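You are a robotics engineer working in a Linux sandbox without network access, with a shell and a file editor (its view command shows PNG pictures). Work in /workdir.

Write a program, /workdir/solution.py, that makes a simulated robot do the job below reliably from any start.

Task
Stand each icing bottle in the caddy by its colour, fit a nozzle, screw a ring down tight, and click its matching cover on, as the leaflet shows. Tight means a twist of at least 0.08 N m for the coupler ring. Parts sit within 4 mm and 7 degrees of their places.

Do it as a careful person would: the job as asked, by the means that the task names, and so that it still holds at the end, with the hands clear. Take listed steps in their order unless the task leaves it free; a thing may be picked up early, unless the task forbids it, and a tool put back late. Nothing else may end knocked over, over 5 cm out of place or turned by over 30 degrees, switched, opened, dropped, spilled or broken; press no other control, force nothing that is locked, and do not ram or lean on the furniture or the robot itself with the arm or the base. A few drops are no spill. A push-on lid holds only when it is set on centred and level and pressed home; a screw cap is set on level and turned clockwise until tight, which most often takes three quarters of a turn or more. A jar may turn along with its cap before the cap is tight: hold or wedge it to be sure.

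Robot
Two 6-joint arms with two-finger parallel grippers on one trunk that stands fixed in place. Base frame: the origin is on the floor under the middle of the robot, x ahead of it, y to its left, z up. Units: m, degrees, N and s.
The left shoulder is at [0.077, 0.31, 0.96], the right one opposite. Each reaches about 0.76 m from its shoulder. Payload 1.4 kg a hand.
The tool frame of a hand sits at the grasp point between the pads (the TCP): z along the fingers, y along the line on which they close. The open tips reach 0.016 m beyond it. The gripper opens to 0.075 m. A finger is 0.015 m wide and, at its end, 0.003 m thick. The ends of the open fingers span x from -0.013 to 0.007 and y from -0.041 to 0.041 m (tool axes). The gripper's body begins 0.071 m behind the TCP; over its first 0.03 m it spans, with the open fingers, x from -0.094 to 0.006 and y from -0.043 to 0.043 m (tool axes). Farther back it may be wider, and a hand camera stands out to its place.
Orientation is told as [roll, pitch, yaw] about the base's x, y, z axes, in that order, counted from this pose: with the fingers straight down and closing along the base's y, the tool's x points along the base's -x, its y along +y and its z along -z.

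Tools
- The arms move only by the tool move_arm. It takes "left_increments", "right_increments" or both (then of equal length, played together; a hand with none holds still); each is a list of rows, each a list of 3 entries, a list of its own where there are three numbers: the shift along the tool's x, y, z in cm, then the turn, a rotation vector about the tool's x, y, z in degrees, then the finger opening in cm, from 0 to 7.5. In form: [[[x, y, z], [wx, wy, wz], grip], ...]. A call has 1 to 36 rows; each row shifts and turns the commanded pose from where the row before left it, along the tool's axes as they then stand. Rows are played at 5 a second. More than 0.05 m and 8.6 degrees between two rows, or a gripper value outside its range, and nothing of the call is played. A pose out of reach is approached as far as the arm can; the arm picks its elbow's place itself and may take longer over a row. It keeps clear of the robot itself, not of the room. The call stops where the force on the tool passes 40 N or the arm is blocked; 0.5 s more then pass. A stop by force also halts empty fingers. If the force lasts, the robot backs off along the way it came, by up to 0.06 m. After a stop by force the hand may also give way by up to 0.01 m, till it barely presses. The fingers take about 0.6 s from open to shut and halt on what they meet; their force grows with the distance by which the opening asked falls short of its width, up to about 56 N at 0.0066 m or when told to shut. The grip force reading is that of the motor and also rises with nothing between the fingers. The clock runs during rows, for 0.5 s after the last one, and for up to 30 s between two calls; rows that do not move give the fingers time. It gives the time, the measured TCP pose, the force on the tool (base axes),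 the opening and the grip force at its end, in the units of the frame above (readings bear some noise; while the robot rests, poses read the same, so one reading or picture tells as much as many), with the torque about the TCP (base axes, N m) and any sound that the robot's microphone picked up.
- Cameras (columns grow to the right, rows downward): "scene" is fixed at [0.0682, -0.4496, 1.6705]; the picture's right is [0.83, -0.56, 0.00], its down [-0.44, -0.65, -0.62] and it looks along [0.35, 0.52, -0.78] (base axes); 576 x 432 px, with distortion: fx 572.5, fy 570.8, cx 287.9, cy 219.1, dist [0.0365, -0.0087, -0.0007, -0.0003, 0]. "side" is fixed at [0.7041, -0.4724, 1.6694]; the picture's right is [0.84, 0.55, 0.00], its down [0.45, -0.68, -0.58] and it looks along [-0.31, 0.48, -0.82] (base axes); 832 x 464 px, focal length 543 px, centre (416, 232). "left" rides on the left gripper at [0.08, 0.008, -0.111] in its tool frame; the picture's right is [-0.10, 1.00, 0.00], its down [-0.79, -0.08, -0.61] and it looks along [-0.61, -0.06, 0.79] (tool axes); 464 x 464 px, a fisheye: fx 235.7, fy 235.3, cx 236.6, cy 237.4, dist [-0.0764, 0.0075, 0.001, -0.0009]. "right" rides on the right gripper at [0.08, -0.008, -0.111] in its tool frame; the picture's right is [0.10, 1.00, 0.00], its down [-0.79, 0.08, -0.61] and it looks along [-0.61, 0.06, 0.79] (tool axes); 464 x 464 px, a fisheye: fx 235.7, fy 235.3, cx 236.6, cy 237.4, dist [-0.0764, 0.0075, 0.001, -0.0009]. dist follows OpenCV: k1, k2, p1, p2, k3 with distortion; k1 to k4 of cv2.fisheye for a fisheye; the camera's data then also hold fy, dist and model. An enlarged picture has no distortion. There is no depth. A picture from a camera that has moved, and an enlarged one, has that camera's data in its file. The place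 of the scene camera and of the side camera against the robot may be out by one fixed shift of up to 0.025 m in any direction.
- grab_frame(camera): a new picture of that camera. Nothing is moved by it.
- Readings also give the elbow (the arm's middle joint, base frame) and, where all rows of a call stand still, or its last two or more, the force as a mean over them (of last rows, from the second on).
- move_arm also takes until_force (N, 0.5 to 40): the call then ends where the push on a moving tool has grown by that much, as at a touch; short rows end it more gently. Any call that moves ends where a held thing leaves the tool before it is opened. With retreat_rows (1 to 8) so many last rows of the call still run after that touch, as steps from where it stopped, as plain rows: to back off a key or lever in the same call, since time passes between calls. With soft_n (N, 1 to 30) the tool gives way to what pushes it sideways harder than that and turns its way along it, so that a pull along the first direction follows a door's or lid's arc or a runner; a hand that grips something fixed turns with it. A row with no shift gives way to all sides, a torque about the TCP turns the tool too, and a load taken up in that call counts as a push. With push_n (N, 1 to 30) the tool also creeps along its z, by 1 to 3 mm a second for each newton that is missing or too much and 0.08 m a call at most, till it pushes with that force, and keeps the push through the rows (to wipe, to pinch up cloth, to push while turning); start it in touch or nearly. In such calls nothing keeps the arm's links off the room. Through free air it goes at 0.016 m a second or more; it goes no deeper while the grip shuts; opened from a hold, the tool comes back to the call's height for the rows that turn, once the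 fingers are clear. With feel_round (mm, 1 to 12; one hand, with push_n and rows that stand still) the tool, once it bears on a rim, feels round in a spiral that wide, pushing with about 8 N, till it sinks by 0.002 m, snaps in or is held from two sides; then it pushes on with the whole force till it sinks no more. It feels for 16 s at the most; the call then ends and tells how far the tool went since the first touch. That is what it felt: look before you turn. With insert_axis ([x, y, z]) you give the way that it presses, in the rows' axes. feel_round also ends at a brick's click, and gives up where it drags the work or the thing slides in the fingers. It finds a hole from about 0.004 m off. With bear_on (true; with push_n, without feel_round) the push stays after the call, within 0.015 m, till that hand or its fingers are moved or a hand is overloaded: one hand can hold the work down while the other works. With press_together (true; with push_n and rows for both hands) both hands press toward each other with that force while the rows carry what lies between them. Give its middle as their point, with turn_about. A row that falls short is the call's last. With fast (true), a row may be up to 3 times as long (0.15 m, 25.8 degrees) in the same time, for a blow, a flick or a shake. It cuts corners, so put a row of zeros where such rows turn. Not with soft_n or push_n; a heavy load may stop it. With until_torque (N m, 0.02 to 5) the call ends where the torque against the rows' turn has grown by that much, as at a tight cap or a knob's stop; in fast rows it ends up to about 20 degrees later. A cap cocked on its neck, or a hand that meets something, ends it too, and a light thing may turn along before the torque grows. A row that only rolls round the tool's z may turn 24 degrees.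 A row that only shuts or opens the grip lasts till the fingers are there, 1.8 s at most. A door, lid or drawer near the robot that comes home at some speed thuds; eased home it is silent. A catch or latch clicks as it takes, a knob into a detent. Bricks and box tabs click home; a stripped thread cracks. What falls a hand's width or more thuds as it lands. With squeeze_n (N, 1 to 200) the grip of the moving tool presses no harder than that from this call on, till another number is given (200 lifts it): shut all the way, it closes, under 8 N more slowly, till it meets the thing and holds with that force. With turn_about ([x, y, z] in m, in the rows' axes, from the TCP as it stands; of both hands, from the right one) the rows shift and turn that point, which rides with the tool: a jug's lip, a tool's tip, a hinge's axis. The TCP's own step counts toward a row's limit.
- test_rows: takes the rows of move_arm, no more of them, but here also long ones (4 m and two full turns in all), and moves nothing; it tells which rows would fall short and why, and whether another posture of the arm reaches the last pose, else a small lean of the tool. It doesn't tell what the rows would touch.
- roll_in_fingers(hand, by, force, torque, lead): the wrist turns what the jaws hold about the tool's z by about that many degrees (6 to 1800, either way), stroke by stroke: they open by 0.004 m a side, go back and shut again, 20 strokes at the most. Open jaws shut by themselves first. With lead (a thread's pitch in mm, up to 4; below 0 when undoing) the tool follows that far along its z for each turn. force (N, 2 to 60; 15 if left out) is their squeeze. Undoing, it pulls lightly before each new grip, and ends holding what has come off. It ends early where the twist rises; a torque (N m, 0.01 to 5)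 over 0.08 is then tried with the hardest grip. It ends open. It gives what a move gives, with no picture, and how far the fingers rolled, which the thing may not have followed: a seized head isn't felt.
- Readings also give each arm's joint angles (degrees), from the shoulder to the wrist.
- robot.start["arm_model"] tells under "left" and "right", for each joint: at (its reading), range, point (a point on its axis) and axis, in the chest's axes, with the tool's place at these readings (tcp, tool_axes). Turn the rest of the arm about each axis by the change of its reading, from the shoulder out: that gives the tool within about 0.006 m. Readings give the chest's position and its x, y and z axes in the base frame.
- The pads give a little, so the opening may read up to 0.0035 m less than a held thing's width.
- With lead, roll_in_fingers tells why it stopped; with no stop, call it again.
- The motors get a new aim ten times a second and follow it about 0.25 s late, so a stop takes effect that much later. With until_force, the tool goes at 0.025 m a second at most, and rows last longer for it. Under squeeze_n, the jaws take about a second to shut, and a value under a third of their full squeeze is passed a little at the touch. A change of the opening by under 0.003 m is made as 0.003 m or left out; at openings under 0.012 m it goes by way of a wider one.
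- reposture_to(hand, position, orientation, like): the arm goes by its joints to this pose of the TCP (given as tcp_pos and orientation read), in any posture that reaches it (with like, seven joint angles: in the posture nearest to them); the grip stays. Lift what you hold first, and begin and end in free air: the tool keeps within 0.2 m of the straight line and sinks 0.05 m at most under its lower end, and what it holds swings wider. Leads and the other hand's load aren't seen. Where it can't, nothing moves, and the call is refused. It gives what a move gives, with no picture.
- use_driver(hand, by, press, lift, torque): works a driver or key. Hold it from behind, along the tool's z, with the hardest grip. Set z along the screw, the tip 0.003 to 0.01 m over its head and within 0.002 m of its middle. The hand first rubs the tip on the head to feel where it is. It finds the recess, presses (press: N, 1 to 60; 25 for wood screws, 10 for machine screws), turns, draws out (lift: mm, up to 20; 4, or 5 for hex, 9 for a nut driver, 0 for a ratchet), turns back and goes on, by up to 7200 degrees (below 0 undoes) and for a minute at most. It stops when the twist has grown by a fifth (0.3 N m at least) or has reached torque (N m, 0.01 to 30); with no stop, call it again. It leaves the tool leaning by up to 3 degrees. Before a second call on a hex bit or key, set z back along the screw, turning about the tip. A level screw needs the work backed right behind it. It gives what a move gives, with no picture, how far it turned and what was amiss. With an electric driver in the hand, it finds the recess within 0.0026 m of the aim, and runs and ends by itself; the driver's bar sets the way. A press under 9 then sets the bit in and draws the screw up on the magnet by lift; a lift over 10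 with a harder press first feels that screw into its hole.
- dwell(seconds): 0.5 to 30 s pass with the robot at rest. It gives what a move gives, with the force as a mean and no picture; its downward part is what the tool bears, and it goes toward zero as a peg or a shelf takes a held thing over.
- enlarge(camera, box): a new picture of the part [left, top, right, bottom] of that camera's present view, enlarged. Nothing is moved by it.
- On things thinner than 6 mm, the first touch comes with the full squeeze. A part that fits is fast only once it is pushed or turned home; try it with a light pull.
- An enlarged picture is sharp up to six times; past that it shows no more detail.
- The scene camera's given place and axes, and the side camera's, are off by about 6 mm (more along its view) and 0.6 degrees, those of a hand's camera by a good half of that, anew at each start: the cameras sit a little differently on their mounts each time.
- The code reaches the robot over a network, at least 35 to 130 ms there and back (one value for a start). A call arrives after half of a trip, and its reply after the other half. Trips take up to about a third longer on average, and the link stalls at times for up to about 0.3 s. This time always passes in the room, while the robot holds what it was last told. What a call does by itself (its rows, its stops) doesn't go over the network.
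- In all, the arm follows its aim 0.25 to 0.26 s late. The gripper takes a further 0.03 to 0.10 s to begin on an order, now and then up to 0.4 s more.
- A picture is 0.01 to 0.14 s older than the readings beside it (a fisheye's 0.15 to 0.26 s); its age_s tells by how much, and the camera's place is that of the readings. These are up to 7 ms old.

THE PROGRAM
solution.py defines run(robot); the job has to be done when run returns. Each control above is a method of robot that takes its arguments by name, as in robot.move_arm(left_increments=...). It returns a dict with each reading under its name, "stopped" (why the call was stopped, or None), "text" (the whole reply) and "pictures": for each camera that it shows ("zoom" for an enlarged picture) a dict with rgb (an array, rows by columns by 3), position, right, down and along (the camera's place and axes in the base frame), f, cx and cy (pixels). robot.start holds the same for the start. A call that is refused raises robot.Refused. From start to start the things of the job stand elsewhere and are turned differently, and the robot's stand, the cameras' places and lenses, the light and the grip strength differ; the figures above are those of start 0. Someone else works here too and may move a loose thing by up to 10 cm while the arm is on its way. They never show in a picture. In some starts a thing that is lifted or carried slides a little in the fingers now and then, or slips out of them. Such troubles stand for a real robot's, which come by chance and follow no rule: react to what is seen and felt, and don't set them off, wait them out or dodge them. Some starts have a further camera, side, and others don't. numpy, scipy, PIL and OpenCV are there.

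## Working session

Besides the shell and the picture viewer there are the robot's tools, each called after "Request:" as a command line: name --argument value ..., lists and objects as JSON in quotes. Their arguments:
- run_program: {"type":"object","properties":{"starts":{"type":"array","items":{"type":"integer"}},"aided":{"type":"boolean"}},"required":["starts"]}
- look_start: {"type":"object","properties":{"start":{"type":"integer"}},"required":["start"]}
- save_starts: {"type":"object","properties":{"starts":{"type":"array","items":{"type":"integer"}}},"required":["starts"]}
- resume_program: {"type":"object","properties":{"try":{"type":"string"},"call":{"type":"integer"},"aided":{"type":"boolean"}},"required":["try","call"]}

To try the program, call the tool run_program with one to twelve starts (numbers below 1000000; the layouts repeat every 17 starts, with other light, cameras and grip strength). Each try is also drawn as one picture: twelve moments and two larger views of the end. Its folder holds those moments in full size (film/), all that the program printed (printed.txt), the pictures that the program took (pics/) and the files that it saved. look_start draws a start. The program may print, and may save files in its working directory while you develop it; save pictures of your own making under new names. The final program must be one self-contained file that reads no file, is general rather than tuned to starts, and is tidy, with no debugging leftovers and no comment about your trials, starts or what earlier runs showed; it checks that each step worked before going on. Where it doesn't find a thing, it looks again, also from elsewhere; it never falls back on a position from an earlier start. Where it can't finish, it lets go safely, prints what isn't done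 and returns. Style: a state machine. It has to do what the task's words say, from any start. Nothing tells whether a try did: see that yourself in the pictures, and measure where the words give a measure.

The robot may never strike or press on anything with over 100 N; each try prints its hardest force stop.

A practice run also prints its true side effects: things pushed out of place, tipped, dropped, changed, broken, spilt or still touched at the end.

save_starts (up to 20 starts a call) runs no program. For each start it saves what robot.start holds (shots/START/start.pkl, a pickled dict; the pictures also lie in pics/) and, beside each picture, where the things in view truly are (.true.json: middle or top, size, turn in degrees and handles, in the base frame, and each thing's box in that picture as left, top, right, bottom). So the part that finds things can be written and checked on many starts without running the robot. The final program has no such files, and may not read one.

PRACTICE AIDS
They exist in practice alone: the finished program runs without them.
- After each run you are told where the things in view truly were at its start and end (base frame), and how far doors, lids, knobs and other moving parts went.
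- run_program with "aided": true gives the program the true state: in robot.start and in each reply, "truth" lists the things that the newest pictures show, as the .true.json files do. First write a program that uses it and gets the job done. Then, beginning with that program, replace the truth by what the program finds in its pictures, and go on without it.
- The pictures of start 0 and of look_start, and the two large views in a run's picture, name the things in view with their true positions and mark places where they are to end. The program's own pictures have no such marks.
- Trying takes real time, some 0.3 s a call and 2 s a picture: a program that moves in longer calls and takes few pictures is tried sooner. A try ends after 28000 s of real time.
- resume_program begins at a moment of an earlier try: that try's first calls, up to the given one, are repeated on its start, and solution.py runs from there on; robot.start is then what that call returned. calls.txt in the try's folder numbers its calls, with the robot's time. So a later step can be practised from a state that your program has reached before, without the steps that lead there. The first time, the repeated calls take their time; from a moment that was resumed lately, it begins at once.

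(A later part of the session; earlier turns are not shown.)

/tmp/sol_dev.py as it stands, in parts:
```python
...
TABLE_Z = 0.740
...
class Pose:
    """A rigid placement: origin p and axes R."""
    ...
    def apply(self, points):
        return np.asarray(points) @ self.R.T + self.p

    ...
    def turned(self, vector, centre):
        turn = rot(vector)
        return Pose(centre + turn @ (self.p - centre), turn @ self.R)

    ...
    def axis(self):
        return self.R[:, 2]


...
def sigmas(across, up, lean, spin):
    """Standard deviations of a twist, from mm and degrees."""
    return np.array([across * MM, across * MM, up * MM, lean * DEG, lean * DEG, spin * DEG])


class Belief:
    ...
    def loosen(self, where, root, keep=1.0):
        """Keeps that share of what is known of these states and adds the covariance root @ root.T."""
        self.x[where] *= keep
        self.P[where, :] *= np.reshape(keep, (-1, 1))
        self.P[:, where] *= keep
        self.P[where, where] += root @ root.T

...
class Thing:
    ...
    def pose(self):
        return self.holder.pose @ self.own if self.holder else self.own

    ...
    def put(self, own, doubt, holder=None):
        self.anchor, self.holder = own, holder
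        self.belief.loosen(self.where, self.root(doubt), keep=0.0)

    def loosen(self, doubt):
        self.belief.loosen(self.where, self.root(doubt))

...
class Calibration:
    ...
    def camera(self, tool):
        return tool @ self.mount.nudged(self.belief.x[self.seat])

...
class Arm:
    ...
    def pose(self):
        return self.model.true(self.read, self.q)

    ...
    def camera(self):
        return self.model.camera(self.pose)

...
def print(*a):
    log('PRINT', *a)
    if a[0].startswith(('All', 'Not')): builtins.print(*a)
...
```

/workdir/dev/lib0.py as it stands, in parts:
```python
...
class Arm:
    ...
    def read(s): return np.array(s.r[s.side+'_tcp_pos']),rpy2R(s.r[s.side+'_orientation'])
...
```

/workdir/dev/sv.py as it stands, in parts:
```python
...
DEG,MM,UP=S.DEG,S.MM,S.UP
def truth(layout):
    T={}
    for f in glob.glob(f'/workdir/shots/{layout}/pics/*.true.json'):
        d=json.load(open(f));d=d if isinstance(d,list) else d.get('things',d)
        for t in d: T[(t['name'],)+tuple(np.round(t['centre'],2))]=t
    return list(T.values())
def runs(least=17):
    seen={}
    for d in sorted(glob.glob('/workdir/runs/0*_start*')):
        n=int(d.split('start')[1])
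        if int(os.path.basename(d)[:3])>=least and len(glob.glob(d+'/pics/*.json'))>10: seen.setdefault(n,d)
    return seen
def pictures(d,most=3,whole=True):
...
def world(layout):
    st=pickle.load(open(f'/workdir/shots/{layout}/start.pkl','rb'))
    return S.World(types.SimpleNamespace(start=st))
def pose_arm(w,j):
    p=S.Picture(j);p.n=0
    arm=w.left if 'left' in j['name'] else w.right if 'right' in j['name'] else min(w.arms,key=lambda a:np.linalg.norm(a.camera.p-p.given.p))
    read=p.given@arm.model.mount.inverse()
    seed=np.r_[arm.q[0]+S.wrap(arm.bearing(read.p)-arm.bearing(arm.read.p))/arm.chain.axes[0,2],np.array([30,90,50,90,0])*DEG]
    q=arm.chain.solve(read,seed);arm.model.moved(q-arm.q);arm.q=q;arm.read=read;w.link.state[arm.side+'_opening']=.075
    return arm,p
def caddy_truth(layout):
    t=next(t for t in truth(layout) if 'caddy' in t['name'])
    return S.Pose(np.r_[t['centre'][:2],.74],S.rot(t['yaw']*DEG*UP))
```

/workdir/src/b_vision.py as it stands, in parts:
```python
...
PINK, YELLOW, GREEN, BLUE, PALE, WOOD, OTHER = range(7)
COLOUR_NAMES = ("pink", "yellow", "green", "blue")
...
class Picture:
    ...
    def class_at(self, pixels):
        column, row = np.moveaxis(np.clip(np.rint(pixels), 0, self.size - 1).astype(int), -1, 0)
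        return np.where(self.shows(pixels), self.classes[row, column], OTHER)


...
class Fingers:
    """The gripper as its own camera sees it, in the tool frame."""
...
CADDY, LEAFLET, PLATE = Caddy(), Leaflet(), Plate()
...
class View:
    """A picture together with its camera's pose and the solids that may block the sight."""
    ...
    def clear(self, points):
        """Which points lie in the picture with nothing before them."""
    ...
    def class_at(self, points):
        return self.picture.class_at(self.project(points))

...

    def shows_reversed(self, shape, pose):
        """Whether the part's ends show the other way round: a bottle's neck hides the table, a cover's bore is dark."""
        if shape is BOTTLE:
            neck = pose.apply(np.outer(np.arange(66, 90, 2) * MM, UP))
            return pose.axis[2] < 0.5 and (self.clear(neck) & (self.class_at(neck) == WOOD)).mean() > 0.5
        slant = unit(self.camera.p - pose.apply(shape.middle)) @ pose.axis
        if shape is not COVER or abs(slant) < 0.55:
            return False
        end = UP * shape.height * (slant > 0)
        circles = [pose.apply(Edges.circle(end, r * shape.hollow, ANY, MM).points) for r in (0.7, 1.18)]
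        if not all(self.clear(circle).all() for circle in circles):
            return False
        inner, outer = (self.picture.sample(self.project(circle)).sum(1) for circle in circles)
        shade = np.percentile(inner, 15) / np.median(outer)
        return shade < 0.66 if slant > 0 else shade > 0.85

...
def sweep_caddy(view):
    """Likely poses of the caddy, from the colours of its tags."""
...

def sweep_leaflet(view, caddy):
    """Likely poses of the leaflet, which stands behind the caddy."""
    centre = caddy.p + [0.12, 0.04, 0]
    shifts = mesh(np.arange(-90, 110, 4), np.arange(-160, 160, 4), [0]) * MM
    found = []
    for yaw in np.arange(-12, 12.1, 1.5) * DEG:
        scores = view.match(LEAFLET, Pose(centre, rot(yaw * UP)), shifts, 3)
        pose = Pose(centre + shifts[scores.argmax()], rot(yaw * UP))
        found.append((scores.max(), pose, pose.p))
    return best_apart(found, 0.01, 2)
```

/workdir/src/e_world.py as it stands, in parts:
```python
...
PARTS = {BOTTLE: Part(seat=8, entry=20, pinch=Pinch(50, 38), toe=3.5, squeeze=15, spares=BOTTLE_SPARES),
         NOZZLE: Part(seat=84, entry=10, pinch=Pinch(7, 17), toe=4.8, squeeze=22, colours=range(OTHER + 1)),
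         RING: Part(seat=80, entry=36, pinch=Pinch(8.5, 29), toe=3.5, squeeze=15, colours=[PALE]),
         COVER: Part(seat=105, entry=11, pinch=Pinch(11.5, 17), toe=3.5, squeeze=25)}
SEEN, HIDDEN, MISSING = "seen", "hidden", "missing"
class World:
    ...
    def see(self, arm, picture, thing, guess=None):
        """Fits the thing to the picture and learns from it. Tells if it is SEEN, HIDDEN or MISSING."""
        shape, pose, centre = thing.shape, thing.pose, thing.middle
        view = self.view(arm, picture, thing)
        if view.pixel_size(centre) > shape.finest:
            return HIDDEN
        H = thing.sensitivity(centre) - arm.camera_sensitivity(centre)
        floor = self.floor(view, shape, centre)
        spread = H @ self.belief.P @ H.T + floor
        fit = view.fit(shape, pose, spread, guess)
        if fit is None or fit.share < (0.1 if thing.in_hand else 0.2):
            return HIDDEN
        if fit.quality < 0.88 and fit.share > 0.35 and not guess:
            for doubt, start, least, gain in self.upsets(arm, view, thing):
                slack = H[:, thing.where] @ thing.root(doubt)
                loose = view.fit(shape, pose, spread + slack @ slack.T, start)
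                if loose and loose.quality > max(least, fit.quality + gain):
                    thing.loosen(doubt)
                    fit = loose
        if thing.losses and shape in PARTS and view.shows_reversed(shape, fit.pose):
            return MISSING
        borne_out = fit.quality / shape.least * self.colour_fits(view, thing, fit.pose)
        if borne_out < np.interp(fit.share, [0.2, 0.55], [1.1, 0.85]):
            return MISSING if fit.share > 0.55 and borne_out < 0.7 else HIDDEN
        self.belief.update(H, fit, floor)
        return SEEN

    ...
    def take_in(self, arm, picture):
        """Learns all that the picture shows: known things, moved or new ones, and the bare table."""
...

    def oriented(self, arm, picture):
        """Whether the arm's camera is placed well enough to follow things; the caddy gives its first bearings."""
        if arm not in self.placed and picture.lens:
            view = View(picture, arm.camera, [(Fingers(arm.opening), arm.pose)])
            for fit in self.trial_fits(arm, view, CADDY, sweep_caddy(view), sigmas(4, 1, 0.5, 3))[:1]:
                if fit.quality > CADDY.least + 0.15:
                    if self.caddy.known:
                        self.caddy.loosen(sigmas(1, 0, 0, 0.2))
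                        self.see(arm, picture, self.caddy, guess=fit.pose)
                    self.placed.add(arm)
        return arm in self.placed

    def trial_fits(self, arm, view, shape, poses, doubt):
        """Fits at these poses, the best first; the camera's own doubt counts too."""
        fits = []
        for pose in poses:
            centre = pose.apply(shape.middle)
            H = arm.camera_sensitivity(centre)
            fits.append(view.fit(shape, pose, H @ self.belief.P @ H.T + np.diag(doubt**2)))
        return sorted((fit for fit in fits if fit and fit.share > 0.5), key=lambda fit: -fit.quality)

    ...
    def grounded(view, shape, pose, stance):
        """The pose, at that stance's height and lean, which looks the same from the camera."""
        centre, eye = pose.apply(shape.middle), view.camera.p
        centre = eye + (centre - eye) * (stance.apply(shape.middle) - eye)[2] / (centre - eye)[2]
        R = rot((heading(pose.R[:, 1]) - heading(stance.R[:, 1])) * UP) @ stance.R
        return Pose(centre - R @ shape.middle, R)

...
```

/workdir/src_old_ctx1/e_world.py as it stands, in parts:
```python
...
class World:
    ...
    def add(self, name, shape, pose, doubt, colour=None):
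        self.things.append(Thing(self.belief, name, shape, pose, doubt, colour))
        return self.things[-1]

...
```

```bash
cd /workdir && grep -E "caddy|^PRINT|^DROP|^== (search|lower)" runs/036_start407/log.txt | cut -c1-140 | awk 'NR<=48'; echo; grep -n -B1 -A12 "RIGHTING at \[553.2" runs/036_start403/log.txt | cut -c1-180 | head -40;  grep -E "green bottle q" runs/036_start40[347]/log.txt | grep -E "own \[[0-9.]+, [56][0-9][0-9]" | cut -c1-170 | head -20
```

```text
   seel#4 caddy q0.86 sh1.00 n0 d [4.1, -4.1, -4.5] 1.0 own [408.9, 57.8, 740.0] lean 0.0 ERR[17, 8, 0] 
   seel#7 caddy q0.92 sh1.00 n0 d [-6.2, -12.4, 3.1] 1.2 own [398.8, 57.0, 740.0] lean 0.0 ERR[7, 7, 0] 
   seer#11 caddy q0.93 sh1.00 n0 d [5.8, -0.0, 11.8] 2.1 own [392.7, 54.8, 740.0] lean 0.0 ERR[1, 5, 0] 
   seer#11 caddy q0.95 sh1.00 n0 d [0.1, 0.0, 0.3] 0.5 own [392.3, 54.6, 740.0] lean 0.0 ERR[0, 5, 0] 
== search real24 None   
   seer#14 caddy q1.00 sh0.31 n0 d [-1.8, -1.7, 1.2] 0.1 own [392.1, 54.4, 740.0] lean 0.0 ERR[0, 4, 0] 
DROP blue bottle 4 12
PRINT carry: the blue bottle is not between the fingers
   seel#42 caddy q0.72 sh0.32 n0 d [-2.4, 0.1, 1.2] 1.1 own [391.1, 54.0, 740.0] lean 0.1 ERR[-1, 4, 0] 
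   seer#47 caddy q0.77/0.76 sh0.62 n0 d [1.2, 1.7, -0.9] 0.3 own [390.9, 54.5, 740.0] lean 0.0 ERR[-1, 4, 0] 
PRINT inspect: the blue bottle is not seen where it was set down
== search real87 None   
   seel#52 caddy q0.88 sh0.95 n0 d [0.8, 1.8, -0.9] 0.1 own [391.2, 54.0, 740.0] lean 0.0 ERR[-1, 4, 0] 
   seel#55 caddy q0.90 sh0.99 n0 d [-0.6, -0.4, 0.3] 0.2 own [391.1, 54.1, 739.9] lean 0.0 ERR[-1, 4, 0] 
DROP green bottle 5 10
   seel#77 caddy q0.90 sh1.00 n0 d [-1.6, -0.0, -0.0] 0.8 own [391.0, 54.1, 739.9] lean 0.1 ERR[-1, 4, 0] 
== lower real135 ('bottle', 'green') green bottle ('left', 'tilt', 16.7, 'yaw', -32.1, 2.0) 
PRINT lower: the green bottle is not between the fingers
   seel#83 caddy q0.46/0.66 sh0.44 n0 d [-0.2, -0.9, 0.9] 0.3 own [388.2, 47.2, 740.0] lean 0.1  
   seer#84 caddy q0.72/0.72 sh0.70 n0 d [1.2, -1.0, -0.7] 0.4 own [388.4, 46.9, 740.0] lean 0.1  
   seel#89 caddy q0.65/0.65 sh0.40 n0 d [0.4, 1.4, 0.4] 0.2 own [388.4, 47.1, 740.0] lean 0.1  
   seer#90 caddy q0.70/0.70 sh0.70 n0 d [1.5, -0.9, -0.5] 0.3 own [388.5, 47.0, 740.0] lean 0.2  
PRINT inspect: the green bottle is not seen where it was set down
== search real155 None   
   seel#95 caddy q0.64/0.68 sh1.00 n0 d [-0.4, -0.9, -0.4] 0.2 own [388.9, 47.2, 740.1] lean 0.1  
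   seel#98 caddy q0.92 sh0.67 n0 d [0.3, -0.2, -0.6] 0.1 own [388.8, 47.6, 740.0] lean 0.2  
DROP yellow bottle 6 16
PRINT carry: the yellow bottle is not between the fingers
   seer#126 caddy q0.64/0.64 sh0.81 n0 d [1.3, -1.2, -1.5] 0.3 own [388.8, 47.5, 740.0] lean 0.1  
PRINT inspect: the yellow bottle is not seen where it was set down
== search real210 None   
   seel#131 caddy q0.67/0.67 sh1.00 n0 d [-1.3, 1.0, 0.4] 0.2 own [389.1, 47.3, 739.9] lean 0.1  
   seel#134 caddy q0.89 sh0.71 n0 d [0.4, -0.5, -0.3] 0.1 own [389.0, 47.2, 739.9] lean 0.1  
DROP pink bottle 14 21
PRINT carry: the pink bottle is not between the fingers
   seer#162 caddy q0.61/0.61 sh0.81 n0 d [-0.3, 1.5, -1.0] 0.1 own [388.8, 48.0, 739.8] lean 0.1  
PRINT inspect: the pink bottle is not seen where it was set down
== search real268 None   
   seel#167 caddy q0.53/0.53 sh1.00 n0 d [-0.5, 1.5, -0.1] 0.3 own [389.5, 48.9, 739.7] lean 0.2  
   seel#175 caddy q0.57/0.58 sh1.00 n0 d [-0.7, -1.0, -0.6] 0.2 own [389.4, 48.8, 739.7] lean 0.2  
   seel#178 caddy q0.49/0.49 sh0.85 n0 d [-0.1, -0.0, 0.0] 0.4 own [389.3, 48.5, 739.7] lean 0.2  
   seer#182 caddy q0.63/0.64 sh1.00 n0 d [0.3, -0.6, 0.3] 0.2 own [389.3, 48.5, 739.7] lean 0.2  
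   seer#185 caddy q0.62/0.62 sh0.62 n0 d [-1.5, 2.0, -0.9] 0.2 own [389.1, 48.4, 739.7] lean 0.2  
   seel#189 caddy q0.67/0.65 sh0.67 n0 d [-0.2, -0.3, -0.3] 0.3 own [389.1, 48.4, 739.7] lean 0.1  
   seer#193 caddy q0.64/0.64 sh1.00 n0 d [-0.2, -1.3, 0.5] 0.4 own [389.1, 48.3, 739.7] lean 0.1  
   seer#196 caddy q0.66/0.66 sh0.95 n0 d [-0.8, 0.7, 0.0] 0.1 own [389.1, 48.3, 739.7] lean 0.1  
   seer#199 caddy q0.65/0.65 sh1.00 n0 d [-2.1, -0.5, 0.8] 0.1 own [389.0, 48.2, 739.7] lean 0.1  
   seel#203 caddy q0.52/0.54 sh1.00 n0 d [0.2, -0.0, -0.5] 0.4 own [389.0, 48.3, 739.6] lean 0.1  

537-== choose real1182 None   
538:RIGHTING at [553.2, 642.0, 763.2] hd -89.7 0s ('left', 'pinch', 50.0, 53.0, 'roll', 0.0, 'tilt', -46.0, 1.55, 'lean', -0.0)
539-== fetch real1183 ('bottle', 'green') green bottle ('left', 'tilt', -46.0, 'yaw', 90.3, 1.55) ('SPOT', [360.0, 460.0, 740.0])
540-#417 t817.3 l n18  [555.4, 597.3, 914.5] F [4.2, 1.7, 1.7] T [-0.07, 0.03, -0.04] o 54.1 0.1   lag [1.9, -0.4, 2.6]
541-#420 t820.9 l n7  [553.6, 600.6, 814.3] F [-5.1, -1.6, 7.0] T [0.02, -0.17, 0.0] o 53.8 0.1   lag [0.2, 3.0, 7.8]
542-PRINT fetch: something is in the way over the green bottle
543-== recover real1194 ('bottle', 'green') green bottle  ('SPOT', [360.0, 460.0, 740.0])
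544-#421 t821.9 l n2  [551.9, 600.6, 813.3] F [-8.3, -2.6, -0.4] T [0.02, -0.06, 0.03] o 54.1 0.0   lag [-1.6, 0.0, -1.1]
545-#422 t823.4 l n4  [550.8, 579.1, 832.1] F [8.5, 3.0, -1.3] T [-0.05, -0.01, -0.05] o 54.1 0.1   lag [-0.7, -0.2, -2.3]
546-== choose real1197 ('bottle', 'green') green bottle  ('SPOT', [360.0, 460.0, 740.0])
547:RIGHTING at [553.2, 642.0, 763.2] hd -89.7 0s ('left', 'pinch', 50.0, 53.0, 'roll', 0.0, 'tilt', -46.0, 1.55, 'lean', -0.0)
548-== fetch real1197 ('bottle', 'green') green bottle ('left', 'tilt', -46.0, 'yaw', 90.3, 1.55) ('SPOT', [360.0, 460.0, 740.0])
549-#423 t825.3 l n5  [552.7, 596.8, 911.1] F [14.4, 3.7, 1.7] T [-0.01, 0.07, 0.06] o 54.1 0.2   lag [-0.5, -0.5, -1.0]
550-   seel#425 green bottle q0.36/0.53 sh1.00 n0 d [9.7, 7.3, -5.4] 1.6 own [552.9, 689.0, 763.2] lean 90.0  MISSING
551-PRINT fetch: the green bottle is not where it was
552-== recover real1205 ('bottle', 'green') green bottle  ('SPOT', [360.0, 460.0, 740.0])
553-#426 t831.5 l n1  [554.3, 596.7, 912.5] F [-8.1, -2.3, -1.7] T [0.02, 0.0, -0.02] o 54.1 0.1   lag [1.0, 0.1, 2.7]
554-== choose real1210 ('bottle', 'green') green bottle  ('SPOT', [360.0, 460.0, 740.0])
555-== search real1210 None   
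556-#427 t833.9 l n9  [439.1, 563.7, 922.2] F [5.5, 2.7, 0.4] T [-0.01, -0.03, 0.09] o 74.9 0.1   lag [0.9, 1.6, 0.2]
557-   seel#429 pink bottle q0.96 sh1.00 n0 d [0.1, 0.2, 0.8] 0.3 own [456.6, 425.8, 740.5] lean 0.1 ERR[-3, 6, 1] 
558-   seel#429 blue bottle q0.94 sh0.94 n0 d [0.5, -0.2, -0.1] 0.2 own [544.7, 358.4, 740.4] lean 0.2 ERR[-2, 5, 0] 
559-#430 t841.2 l n5  [404.9, 478.7, 921.5] F [-2.9, -0.3, -2.8] T [0.06, -0.03, -0.02] o 74.9 0.1   lag [-1.1, 0.8, -0.5]
runs/036_start403/log.txt:   seel#171 green bottle q0.67 sh1.00 n0 d [5.4, 3.6, -2.5] 1.5 own [609.7, 658.0, 763.0] lean 90.7  
runs/036_start403/log.txt:   seel#174 green bottle q0.21/0.33 sh1.00 n0 d [-6.7, -6.9, -2.7] 3.1 own [609.7, 658.0, 763.0] lean 90.7  MISSING
runs/036_start403/log.txt:   seel#416 green bottle q0.67 sh1.00 n0 d [-3.6, 0.3, 3.4] 0.0 own [552.9, 689.0, 763.2] lean 90.0  
runs/036_start403/log.txt:   seel#425 green bottle q0.36/0.53 sh1.00 n0 d [9.7, 7.3, -5.4] 1.6 own [552.9, 689.0, 763.2] lean 90.0  MISSING
runs/036_start403/log.txt:   seel#863 green bottle q0.55 sh1.00 n0 d [-3.4, 3.4, 3.9] 1.4 own [622.2, 675.6, 763.3] lean 91.0  
runs/036_start403/log.txt:   seel#879 green bottle q0.66/0.47 sh1.00 n0 d [-1.8, -4.6, 2.5] 1.1 own [622.3, 674.1, 763.6] lean 91.3  
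runs/036_start403/log.txt:   seel#896 green bottle q0.60/0.65 sh1.00 n0 d [-0.4, -3.0, 2.1] 0.7 own [622.9, 674.0, 763.7] lean 91.5  
runs/036_start403/log.txt:   seel#905 green bottle q0.36/0.39 sh1.00 n0 d [-4.7, -6.0, 2.8] 1.0 own [622.9, 673.9, 763.7] lean 91.5  MISSING
runs/036_start404/log.txt:   seel#837 green bottle q0.64 sh0.61 n0 d [-1.6, -1.0, 2.4] 0.4 own [497.0, 557.0, 763.1] lean 90.2  
runs/036_start404/log.txt:   seel#846 green bottle q0.24/0.42 sh1.00 n0 d [0.1, 2.0, 2.7] 3.2 own [497.0, 557.0, 763.1] lean 90.2  MISSING
runs/036_start407/log.txt:   seel#898 green bottle q0.68 sh0.70 n0 d [-0.4, -0.1, -0.3] 0.4 own [550.2, 690.9, 763.0] lean 89.7  
runs/036_start407/log.txt:   seel#946 green bottle q0.46/0.77 sh0.76 n0 d [5.1, -0.5, -0.7] 1.4 own [552.9, 693.1, 763.4] lean 89.4  
runs/036_start407/log.txt:   seel#960 green bottle q0.37/0.38 sh1.00 n0 d [-0.3, 0.7, 2.7] 1.9 own [553.3, 694.3, 763.5] lean 89.5  MISSING
runs/036_start407/log.txt:   seel#1113 green bottle q0.68 sh1.00 n0 d [1.4, 2.2, -2.0] 0.4 own [600.4, 694.3, 762.9] lean 90.0  
runs/036_start407/log.txt:   seel#1122 green bottle q0.37/0.34 sh1.00 n0 d [-0.8, -4.1, 3.2] 0.6 own [600.5, 694.3, 762.9] lean 90.0  MISSING
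runs/036_start407/log.txt:   seel#1137 green bottle q0.72 sh1.00 n0 d [2.5, 3.1, -2.1] 0.3 own [527.7, 610.7, 762.9] lean 89.9  
runs/036_start407/log.txt:   seel#1140 green bottle q0.37/0.47 sh1.00 n0 d [0.5, -1.8, -1.9] 0.7 own [527.7, 610.7, 762.9] lean 89.9  MISSING
```

```bash
cd /workdir
python3 - <<'EOF'
def sub(path, old, new):
    s=open(path).read(); assert s.count(old)==1,(path,old,s.count(old))
    open(path,'w').write(s.replace(old,new))
B,E='src/b_vision.py','src/e_world.py'
sub(B,'''    def shows_reversed(self, shape, pose):''','''    def tag_votes(self, caddy):
        """How many more of the caddy's tags show their own colour than another's; its holes all look alike."""
        tags = caddy.apply(CADDY.TAGS)
        shown = np.where(self.clear(tags), self.class_at(tags), OTHER)
        return 2 * (shown == np.arange(4)).sum() - (shown < 4).sum()

    def shows_reversed(self, shape, pose):''')
sub(B,'''def sweep_leaflet(view, caddy):''','''def sweep_caddy_pitched(view, across):
    """Likely poses of the caddy as the view shows it, if the camera may be turned some degrees about that axis."""
    eye, poses = view.camera.p, []
    for turn in np.outer([0, -2, 2, -4, 4, -6, 6], across) * DEG:
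        blockers = [(shape, pose.turned(turn, eye)) for shape, pose in view.blockers]
        pitched = View(view.picture, view.camera.turned(turn, eye), blockers)
        poses += [pose.turned(-turn, eye) for pose in sweep_caddy(pitched)[:2]]
    return poses


def sweep_leaflet(view, caddy):''')
sub(E,'''        if thing.losses and shape in PARTS and view.shows_reversed(shape, fit.pose):
            return MISSING
''','''        if thing.losses and shape in PARTS and view.shows_reversed(shape, fit.pose):
            return MISSING
        if shape is CADDY and view.tag_votes(fit.pose) < 0:
            return MISSING if view.tag_votes(fit.pose) < -1 else HIDDEN
''')
s=open(E).read()
a=s.index('    def oriented(');b=s.index('    def trial_fits')
s=s[:a]+'''    def oriented(self, arm, picture):
        """Whether the arm's camera is placed well enough to follow things; the caddy gives its first bearings."""
        if arm not in self.placed and picture.lens:
            view, caddy = View(picture, arm.camera, [(Fingers(arm.opening), arm.pose)]), self.caddy
            fits = self.trial_fits(arm, view, CADDY, sweep_caddy_pitched(view, arm.pose.R[:, 1]), sigmas(4, 1, 0.5, 3))
            fit = next((fit for fit in fits if view.tag_votes(fit.pose) >= 2), None)
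            if fit and fit.quality > CADDY.least + 0.15:
                if caddy.known:
                    caddy.loosen(sigmas(1, 0, 0, 0.2))
                else:
                    caddy.put(self.grounded(view, CADDY, fit.pose, Pose(UP * TABLE_Z)), sigmas(50, 0.3, 0.1, 5))
                if self.see(arm, picture, caddy, guess=fit.pose) == SEEN:
                    self.placed.add(arm)
                elif not self.placed:
                    caddy.anchor = None
        return arm in self.placed

'''+s[b:]
open(E,'w').write(s)
EOF
cd dev && cat > sv3.py <<'EOF'
# whole offline survey: caddy error, arms placed, things found
from sv import *
import time
for n,d in list(runs().items())[int(sys.argv[1])::2]:
    w=world(n%17);T=caddy_truth(n%17);out=[];t=time.time()
    for j in pictures(d):
        arm,p=pose_arm(w,j);w.take_in(arm,p)
        out.append((arm.side[0]+('+' if arm in w.placed else '-'),)+((tuple(((w.caddy.pose.p-T.p)[:2]*1e3).round().astype(int).tolist()),) if w.caddy.known else ()))
    tr=[t_ for t_ in truth(n%17) if 'icing bottle' in t_['name']]
    e=[round(1e3*np.linalg.norm(b.pose.p[:2]-next(x for x in tr if x['name'].startswith(S.COLOUR_NAMES[b.colour]))['centre'][:2])) if b.known else None for b in w.parts[:4]]
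    print(n,*out,'leaf',w.leaflet.known,e,f'{time.time()-t:.0f}s',flush=True)
EOF
(timeout 575 python3 sv3.py 0 > /tmp/s0.txt 2>&1 & sleep 2; timeout 570 python3 sv3.py 1 > /tmp/s1.txt 2>&1; wait); cat /tmp/s0.txt /tmp/s1.txt | tr -d "',"
```

```text
0 (l+ (-10 -7)) (l+ (-8 -6)) (r+ (-6 -4)) leaf True [6 6 5 8] 6s
13 (l+ (10 3)) (l+ (7 3)) (r+ (0 0)) leaf True [None 2 2 3] 16s
104 (l+ (-7 -10)) (l+ (-4 -9)) (r- (-4 -9)) leaf True [5 7 5 7] 10s
106 (l+ (7 -1)) (l+ (6 -1)) (r+ (7 -1)) leaf True [10 9 8 10] 10s
108 (l+ (12 5)) (l+ (11 3)) (r+ (11 3)) leaf True [10 10 10 6] 13s
110 (l+ (6 -3)) (l+ (7 -4)) (r+ (8 -3)) leaf True [11 12 9 12] 12s
112 (l+ (3 -6)) (l+ (6 -5)) (r+ (11 -3)) leaf True [14 13 13 16] 10s
114 (l+ (15 10)) (l+ (8 10)) (r+ (4 7)) leaf True [9 8 5 9] 9s
115 (l-) (l+ (3 1)) (r+ (-4 -1)) leaf True [None 3 3 3] 12s
118 (l+ (18 8)) (l+ (7 8)) (r+ (1 5)) leaf True [6 6 5 8] 7s
120 (l+ (10 7)) (l+ (0 4)) (r+ (2 4)) leaf True [5 2 3 6] 9s
122 (l+ (18 8)) (l+ (11 6)) (r+ (9 5)) leaf True [9 8 9 7] 10s
124 (l+ (0 -3)) (l+ (-3 -4)) (r+ (-1 -4)) leaf True [3 3 3 6] 8s
126 (l+ (-9 -6)) (l+ (-10 -8)) (r+ (-3 -5)) leaf True [4 5 2 7] 9s
128 (l+ (9 4)) (l+ (1 2)) (r+ (2 2)) leaf True [5 6 1 8] 8s
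130 (l+ (8 2)) (l+ (11 2)) (r+ (9 -1)) leaf True [10 10 10 10] 9s
132 (l+ (4 3)) (l+ (3 3)) (r+ (-3 0)) leaf True [1 1 1 1] 10s
137 (l+ (10 6)) (l+ (2 4)) (r+ (4 4)) leaf True [4 2 2 5] 9s
201 (l+ (-5 -2)) (l+ (3 -5)) (r+ (6 -7)) leaf True [14 14 11 16] 11s
203 (l+ (20 7)) (l+ (9 7)) (r+ (3 4)) leaf True [5 5 5 6] 6s
205 (l+ (8 6)) (l+ (0 4)) (r+ (3 5)) leaf True [5 2 3 6] 9s
207 (l+ (16 9)) (l+ (8 8)) (r+ (7 7)) leaf True [8 7 8 9] 11s
209 (l+ (0 -3)) (l+ (-1 -4)) (r+ (1 -4)) leaf True [2 3 3 5] 8s
211 (l+ (-8 -7)) (l+ (-10 -8)) (r+ (-3 -6)) leaf True [3 5 3 6] 9s
213 (l+ (4 1)) (l+ (-1 -1)) (r+ (0 0)) leaf True [2 3 1 4] 8s
215 (l+ (4 1)) (l+ (8 0)) (r+ (6 -3)) leaf False [10 8 9 9] 10s
220 (l+ (16 8)) (l+ (5 8)) (r+ (0 5)) leaf True [5 5 5 7] 7s
222 (l+ (11 7)) (l+ (1 5)) (r+ (3 5)) leaf True [6 3 3 7] 10s
226 (l+ (-1 -5)) (l+ (-3 -6)) (r+ (-1 -5)) leaf True [2 4 4 5] 10s
244 (l+ (5 1)) (l+ (5 0)) (r+ (8 -2)) leaf False [9 9 8 11] 12s
141 (l+ (4 -4)) (l+ (1 -5)) (r+ (3 -5)) leaf True [5 5 4 8] 9s
143 (l+ (-6 -7)) (l+ (-8 -9)) (r+ (-1 -7)) leaf True [7 8 2 12] 10s
301 (l+ (18 10)) (l+ (10 11)) (r+ (5 7)) leaf True [9 8 6 9] 9s
303 (l+ (-3 -2)) (l+ (5 -5)) (r+ (8 -7)) leaf True [16 16 12 18] 13s
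305 (l+ (22 11)) (l+ (9 10)) (r+ (3 7)) leaf True [8 8 7 9] 7s
307 (l+ (12 7)) (l+ (2 4)) (r+ (5 5)) leaf True [4 3 2 5] 10s
309 (l+ (13 6)) (l+ (8 7)) (r+ (7 5)) leaf True [7 7 7 8] 11s
311 (l+ (1 -4)) (l+ (-1 -5)) (r+ (1 -5)) leaf True [3 4 3 None] 8s
313 (l+ (-6 -7)) (l+ (-8 -9)) (r+ (-1 -6)) leaf True [5 6 2 9] 9s
315 (l+ (8 1)) (l+ (2 1)) (r+ (2 1)) leaf True [5 6 1 8] 9s
317 (l+ (7 0)) (l+ (11 0)) (r+ (10 -4)) leaf False [13 11 12 13] 9s
319 (l+ (6 5)) (l+ (3 4)) (r+ (-2 1)) leaf True [1 1 2 1] 9s
321 (l+ (26 14)) (l+ (19 12)) (r+ (16 10)) leaf True [15 14 13 15] 9s
323 (l+ (-10 -11)) (l+ (-7 -10)) (r+ (-3 -7)) leaf True [7 7 5 7] 7s
401 (l+ (5 -5)) (l+ (10 -6)) (r+ (13 -4)) leaf True [17 16 16 18] 9s
403 (l+ (15 9)) (l+ (8 10)) (r+ (5 8)) leaf True [11 9 6 11] 9s
405 (l+ (-2 -1)) (l+ (5 -4)) (r+ (8 -6)) leaf True [14 14 11 15] 12s
407 (l+ (16 7)) (l+ (5 6)) (r+ (-1 4)) leaf True [6 6 5 7] 6s
1 (l+ (10 7)) (l+ (2 5)) (r+ (3 5)) leaf True [5 3 3 6] 8s
6 (l+ (17 -1)) (l+ (17 0)) (r+ (16 -1)) leaf False [15 15 13 17] 13s
105 (l+ (15 7)) (l+ (9 7)) (r+ (7 5)) leaf True [7 7 7 7] 12s
107 (l+ (1 -2)) (l+ (-1 -3)) (r+ (-1 -4)) leaf True [2 3 3 5] 9s
109 (l+ (-5 -6)) (l+ (-8 -8)) (r+ (-2 -6)) leaf True [5 6 2 9] 10s
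111 (l+ (3 1)) (l+ (-1 1)) (r+ (-1 0)) leaf True [4 3 2 4] 9s
113 (l+ (5 2)) (l+ (9 1)) (r+ (8 1)) leaf False [11 6 11 9] 9s
116 (l+ (-3 -1)) (l+ (5 -4)) (r+ (8 -6)) leaf True [15 15 12 16] 12s
117 (l+ (25 12)) (l+ (18 10)) (r+ (14 8)) leaf True [13 13 12 14] 10s
119 (l+ (-7 -8)) (l+ (-3 -7)) (r+ (0 -5)) leaf True [4 4 4 5] 7s
121 (l+ (-8 -12)) (l+ (-5 -11)) (r- (-5 -11)) leaf True [6 8 7 8] 8s
123 (l+ (14 -4)) (l+ (13 -3)) (r+ (12 -3)) leaf True [16 15 13 16] 13s
125 (l+ (12 3)) (l+ (11 2)) (r+ (11 0)) leaf False [12 11 10 13] 12s
127 (l+ (2 -4)) (l+ (4 -5)) (r+ (6 -3)) leaf True [9 10 7 11] 11s
129 (l+ (2 -7)) (l+ (6 -6)) (r+ (10 -4)) leaf True [12 12 12 12] 10s
131 (l+ (13 8)) (l+ (7 9)) (r+ (4 6)) leaf True [9 7 5 9] 9s
133 (l+ (-5 -1)) (l+ (4 -4)) (r+ (7 -6)) leaf True [15 15 11 17] 13s
200 (l+ (11 4)) (l+ (5 4)) (r+ (-1 0)) leaf True [2 1 2 3] 10s
202 (l+ (28 14)) (l+ (22 12)) (r+ (18 9)) leaf True [17 15 15 19] 10s
204 (l+ (-6 -7)) (l+ (-5 -7)) (r+ (-1 -5)) leaf True [4 4 3 4] 6s
206 (l+ (-9 -11)) (l+ (-5 -9)) (r+ (-3 -7)) leaf True [4 5 4 5] 9s
208 (l+ (2 -3)) (l+ (3 -3)) (r+ (5 -2)) leaf True [9 8 7 8] 10s
210 (l-) (l+ (12 6)) (r+ (12 4)) leaf False [11 13 11 10] 16s
212 (l+ (5 -3)) (l+ (7 -3)) (r+ (9 -2)) leaf True [11 12 9 12] 11s
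214 (l+ (6 -3)) (l+ (8 -2)) (r- (8 -2)) leaf True [13 11 12 14] 10s
216 (l+ (12 8)) (l+ (6 9)) (r+ (2 7)) leaf True [9 7 5 8] 10s
221 (l+ (-5 -7)) (l+ (-3 -7)) (r+ (-1 -4)) leaf True [4 4 3 8] 6s
223 (l+ (-6 -10)) (l+ (-5 -9)) (r+ (-4 -7)) leaf True [5 6 5 6] 10s
227 (l+ (9 0)) (l+ (9 0)) (r+ (10 0)) leaf False [10 10 9 11] 13s
140 (l+ (10 -5)) (l+ (9 -4)) (r+ (9 -3)) leaf True [14 12 10 13] 11s
142 (l+ (15 6)) (l+ (15 5)) (r+ (15 3)) leaf False [14 13 13 15] 16s
300 (l+ (2 0)) (l+ (5 -1)) (r+ (5 -3)) leaf True [8 7 8 8] 9s
302 (l+ (6 2)) (l+ (3 2)) (r+ (-2 -1)) leaf True [2 2 2 1] 10s
304 (l+ (28 13)) (l+ (22 12)) (r+ (18 10)) leaf True [16 15 15 17] 9s
306 (l+ (-6 -6)) (l+ (-4 -6)) (r+ (-1 -4)) leaf True [4 3 3 4] 7s
308 (l+ (-9 -10)) (l+ (-6 -10)) (r+ (-4 -8)) leaf True [4 6 5 6] 9s
310 (l+ (13 -6)) (l+ (13 -5)) (r+ (12 -5)) leaf True [19 16 14 18] 9s
312 (l+ (10 0)) (l+ (10 0)) (r+ (10 -1)) leaf False [10 10 9 11] 12s
314 (l+ (8 -3)) (l+ (10 -4)) (r+ (10 -3)) leaf True [13 15 10 16] 10s
316 (l+ (2 -6)) (l+ (6 -5)) (r+ (10 -3)) leaf True [13 12 12 14] 9s
318 (l+ (14 11)) (l+ (8 12)) (r+ (4 9)) leaf True [11 9 6 11] 10s
320 (l+ (-6 -3)) (l+ (3 -7)) (r+ (6 -8)) leaf True [15 15 11 17] 13s
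322 (l+ (17 5)) (l+ (6 5)) (r+ (1 3)) leaf True [4 4 3 7] 7s
400 (l-) (l+ (5 -3)) (r+ (3 -1)) leaf True [None 3 2 5] 12s
402 (l+ (5 0)) (l+ (8 0)) (r+ (7 -1)) leaf False [10 7 10 9] 8s
404 (l+ (4 2)) (l+ (1 1)) (r+ (-3 -1)) leaf True [None 2 1 1] 11s
406 (l+ (25 13)) (l+ (19 11)) (r+ (16 9)) leaf True [14 14 13 14] 8s
```

```bash
cd /workdir && ls && wc -l src/*.py && ls keep && ls runs | tail -20
```

```text
dev
keep
log.txt
pics
runs
shots
solution.py
src
src_old_ctx1
start0
view
   205 src/a_base.py
   587 src/b_vision.py
   161 src/c_filter.py
   188 src/d_arm.py
   290 src/e_world.py
   284 src/f_plan.py
   586 src/g_job.py
  2301 total
final_v1.py
final_v2.py
final_v3.py
src_v1
src_v2
src_v3
035_start312
035_start313
035_start314
035_start315
035_start316
035_start317
035_start318
035_start319
035_start320
035_start321
035_start322
035_start323
036_start400
036_start401
036_start402
036_start403
036_start404
036_start405
036_start406
036_start407
```

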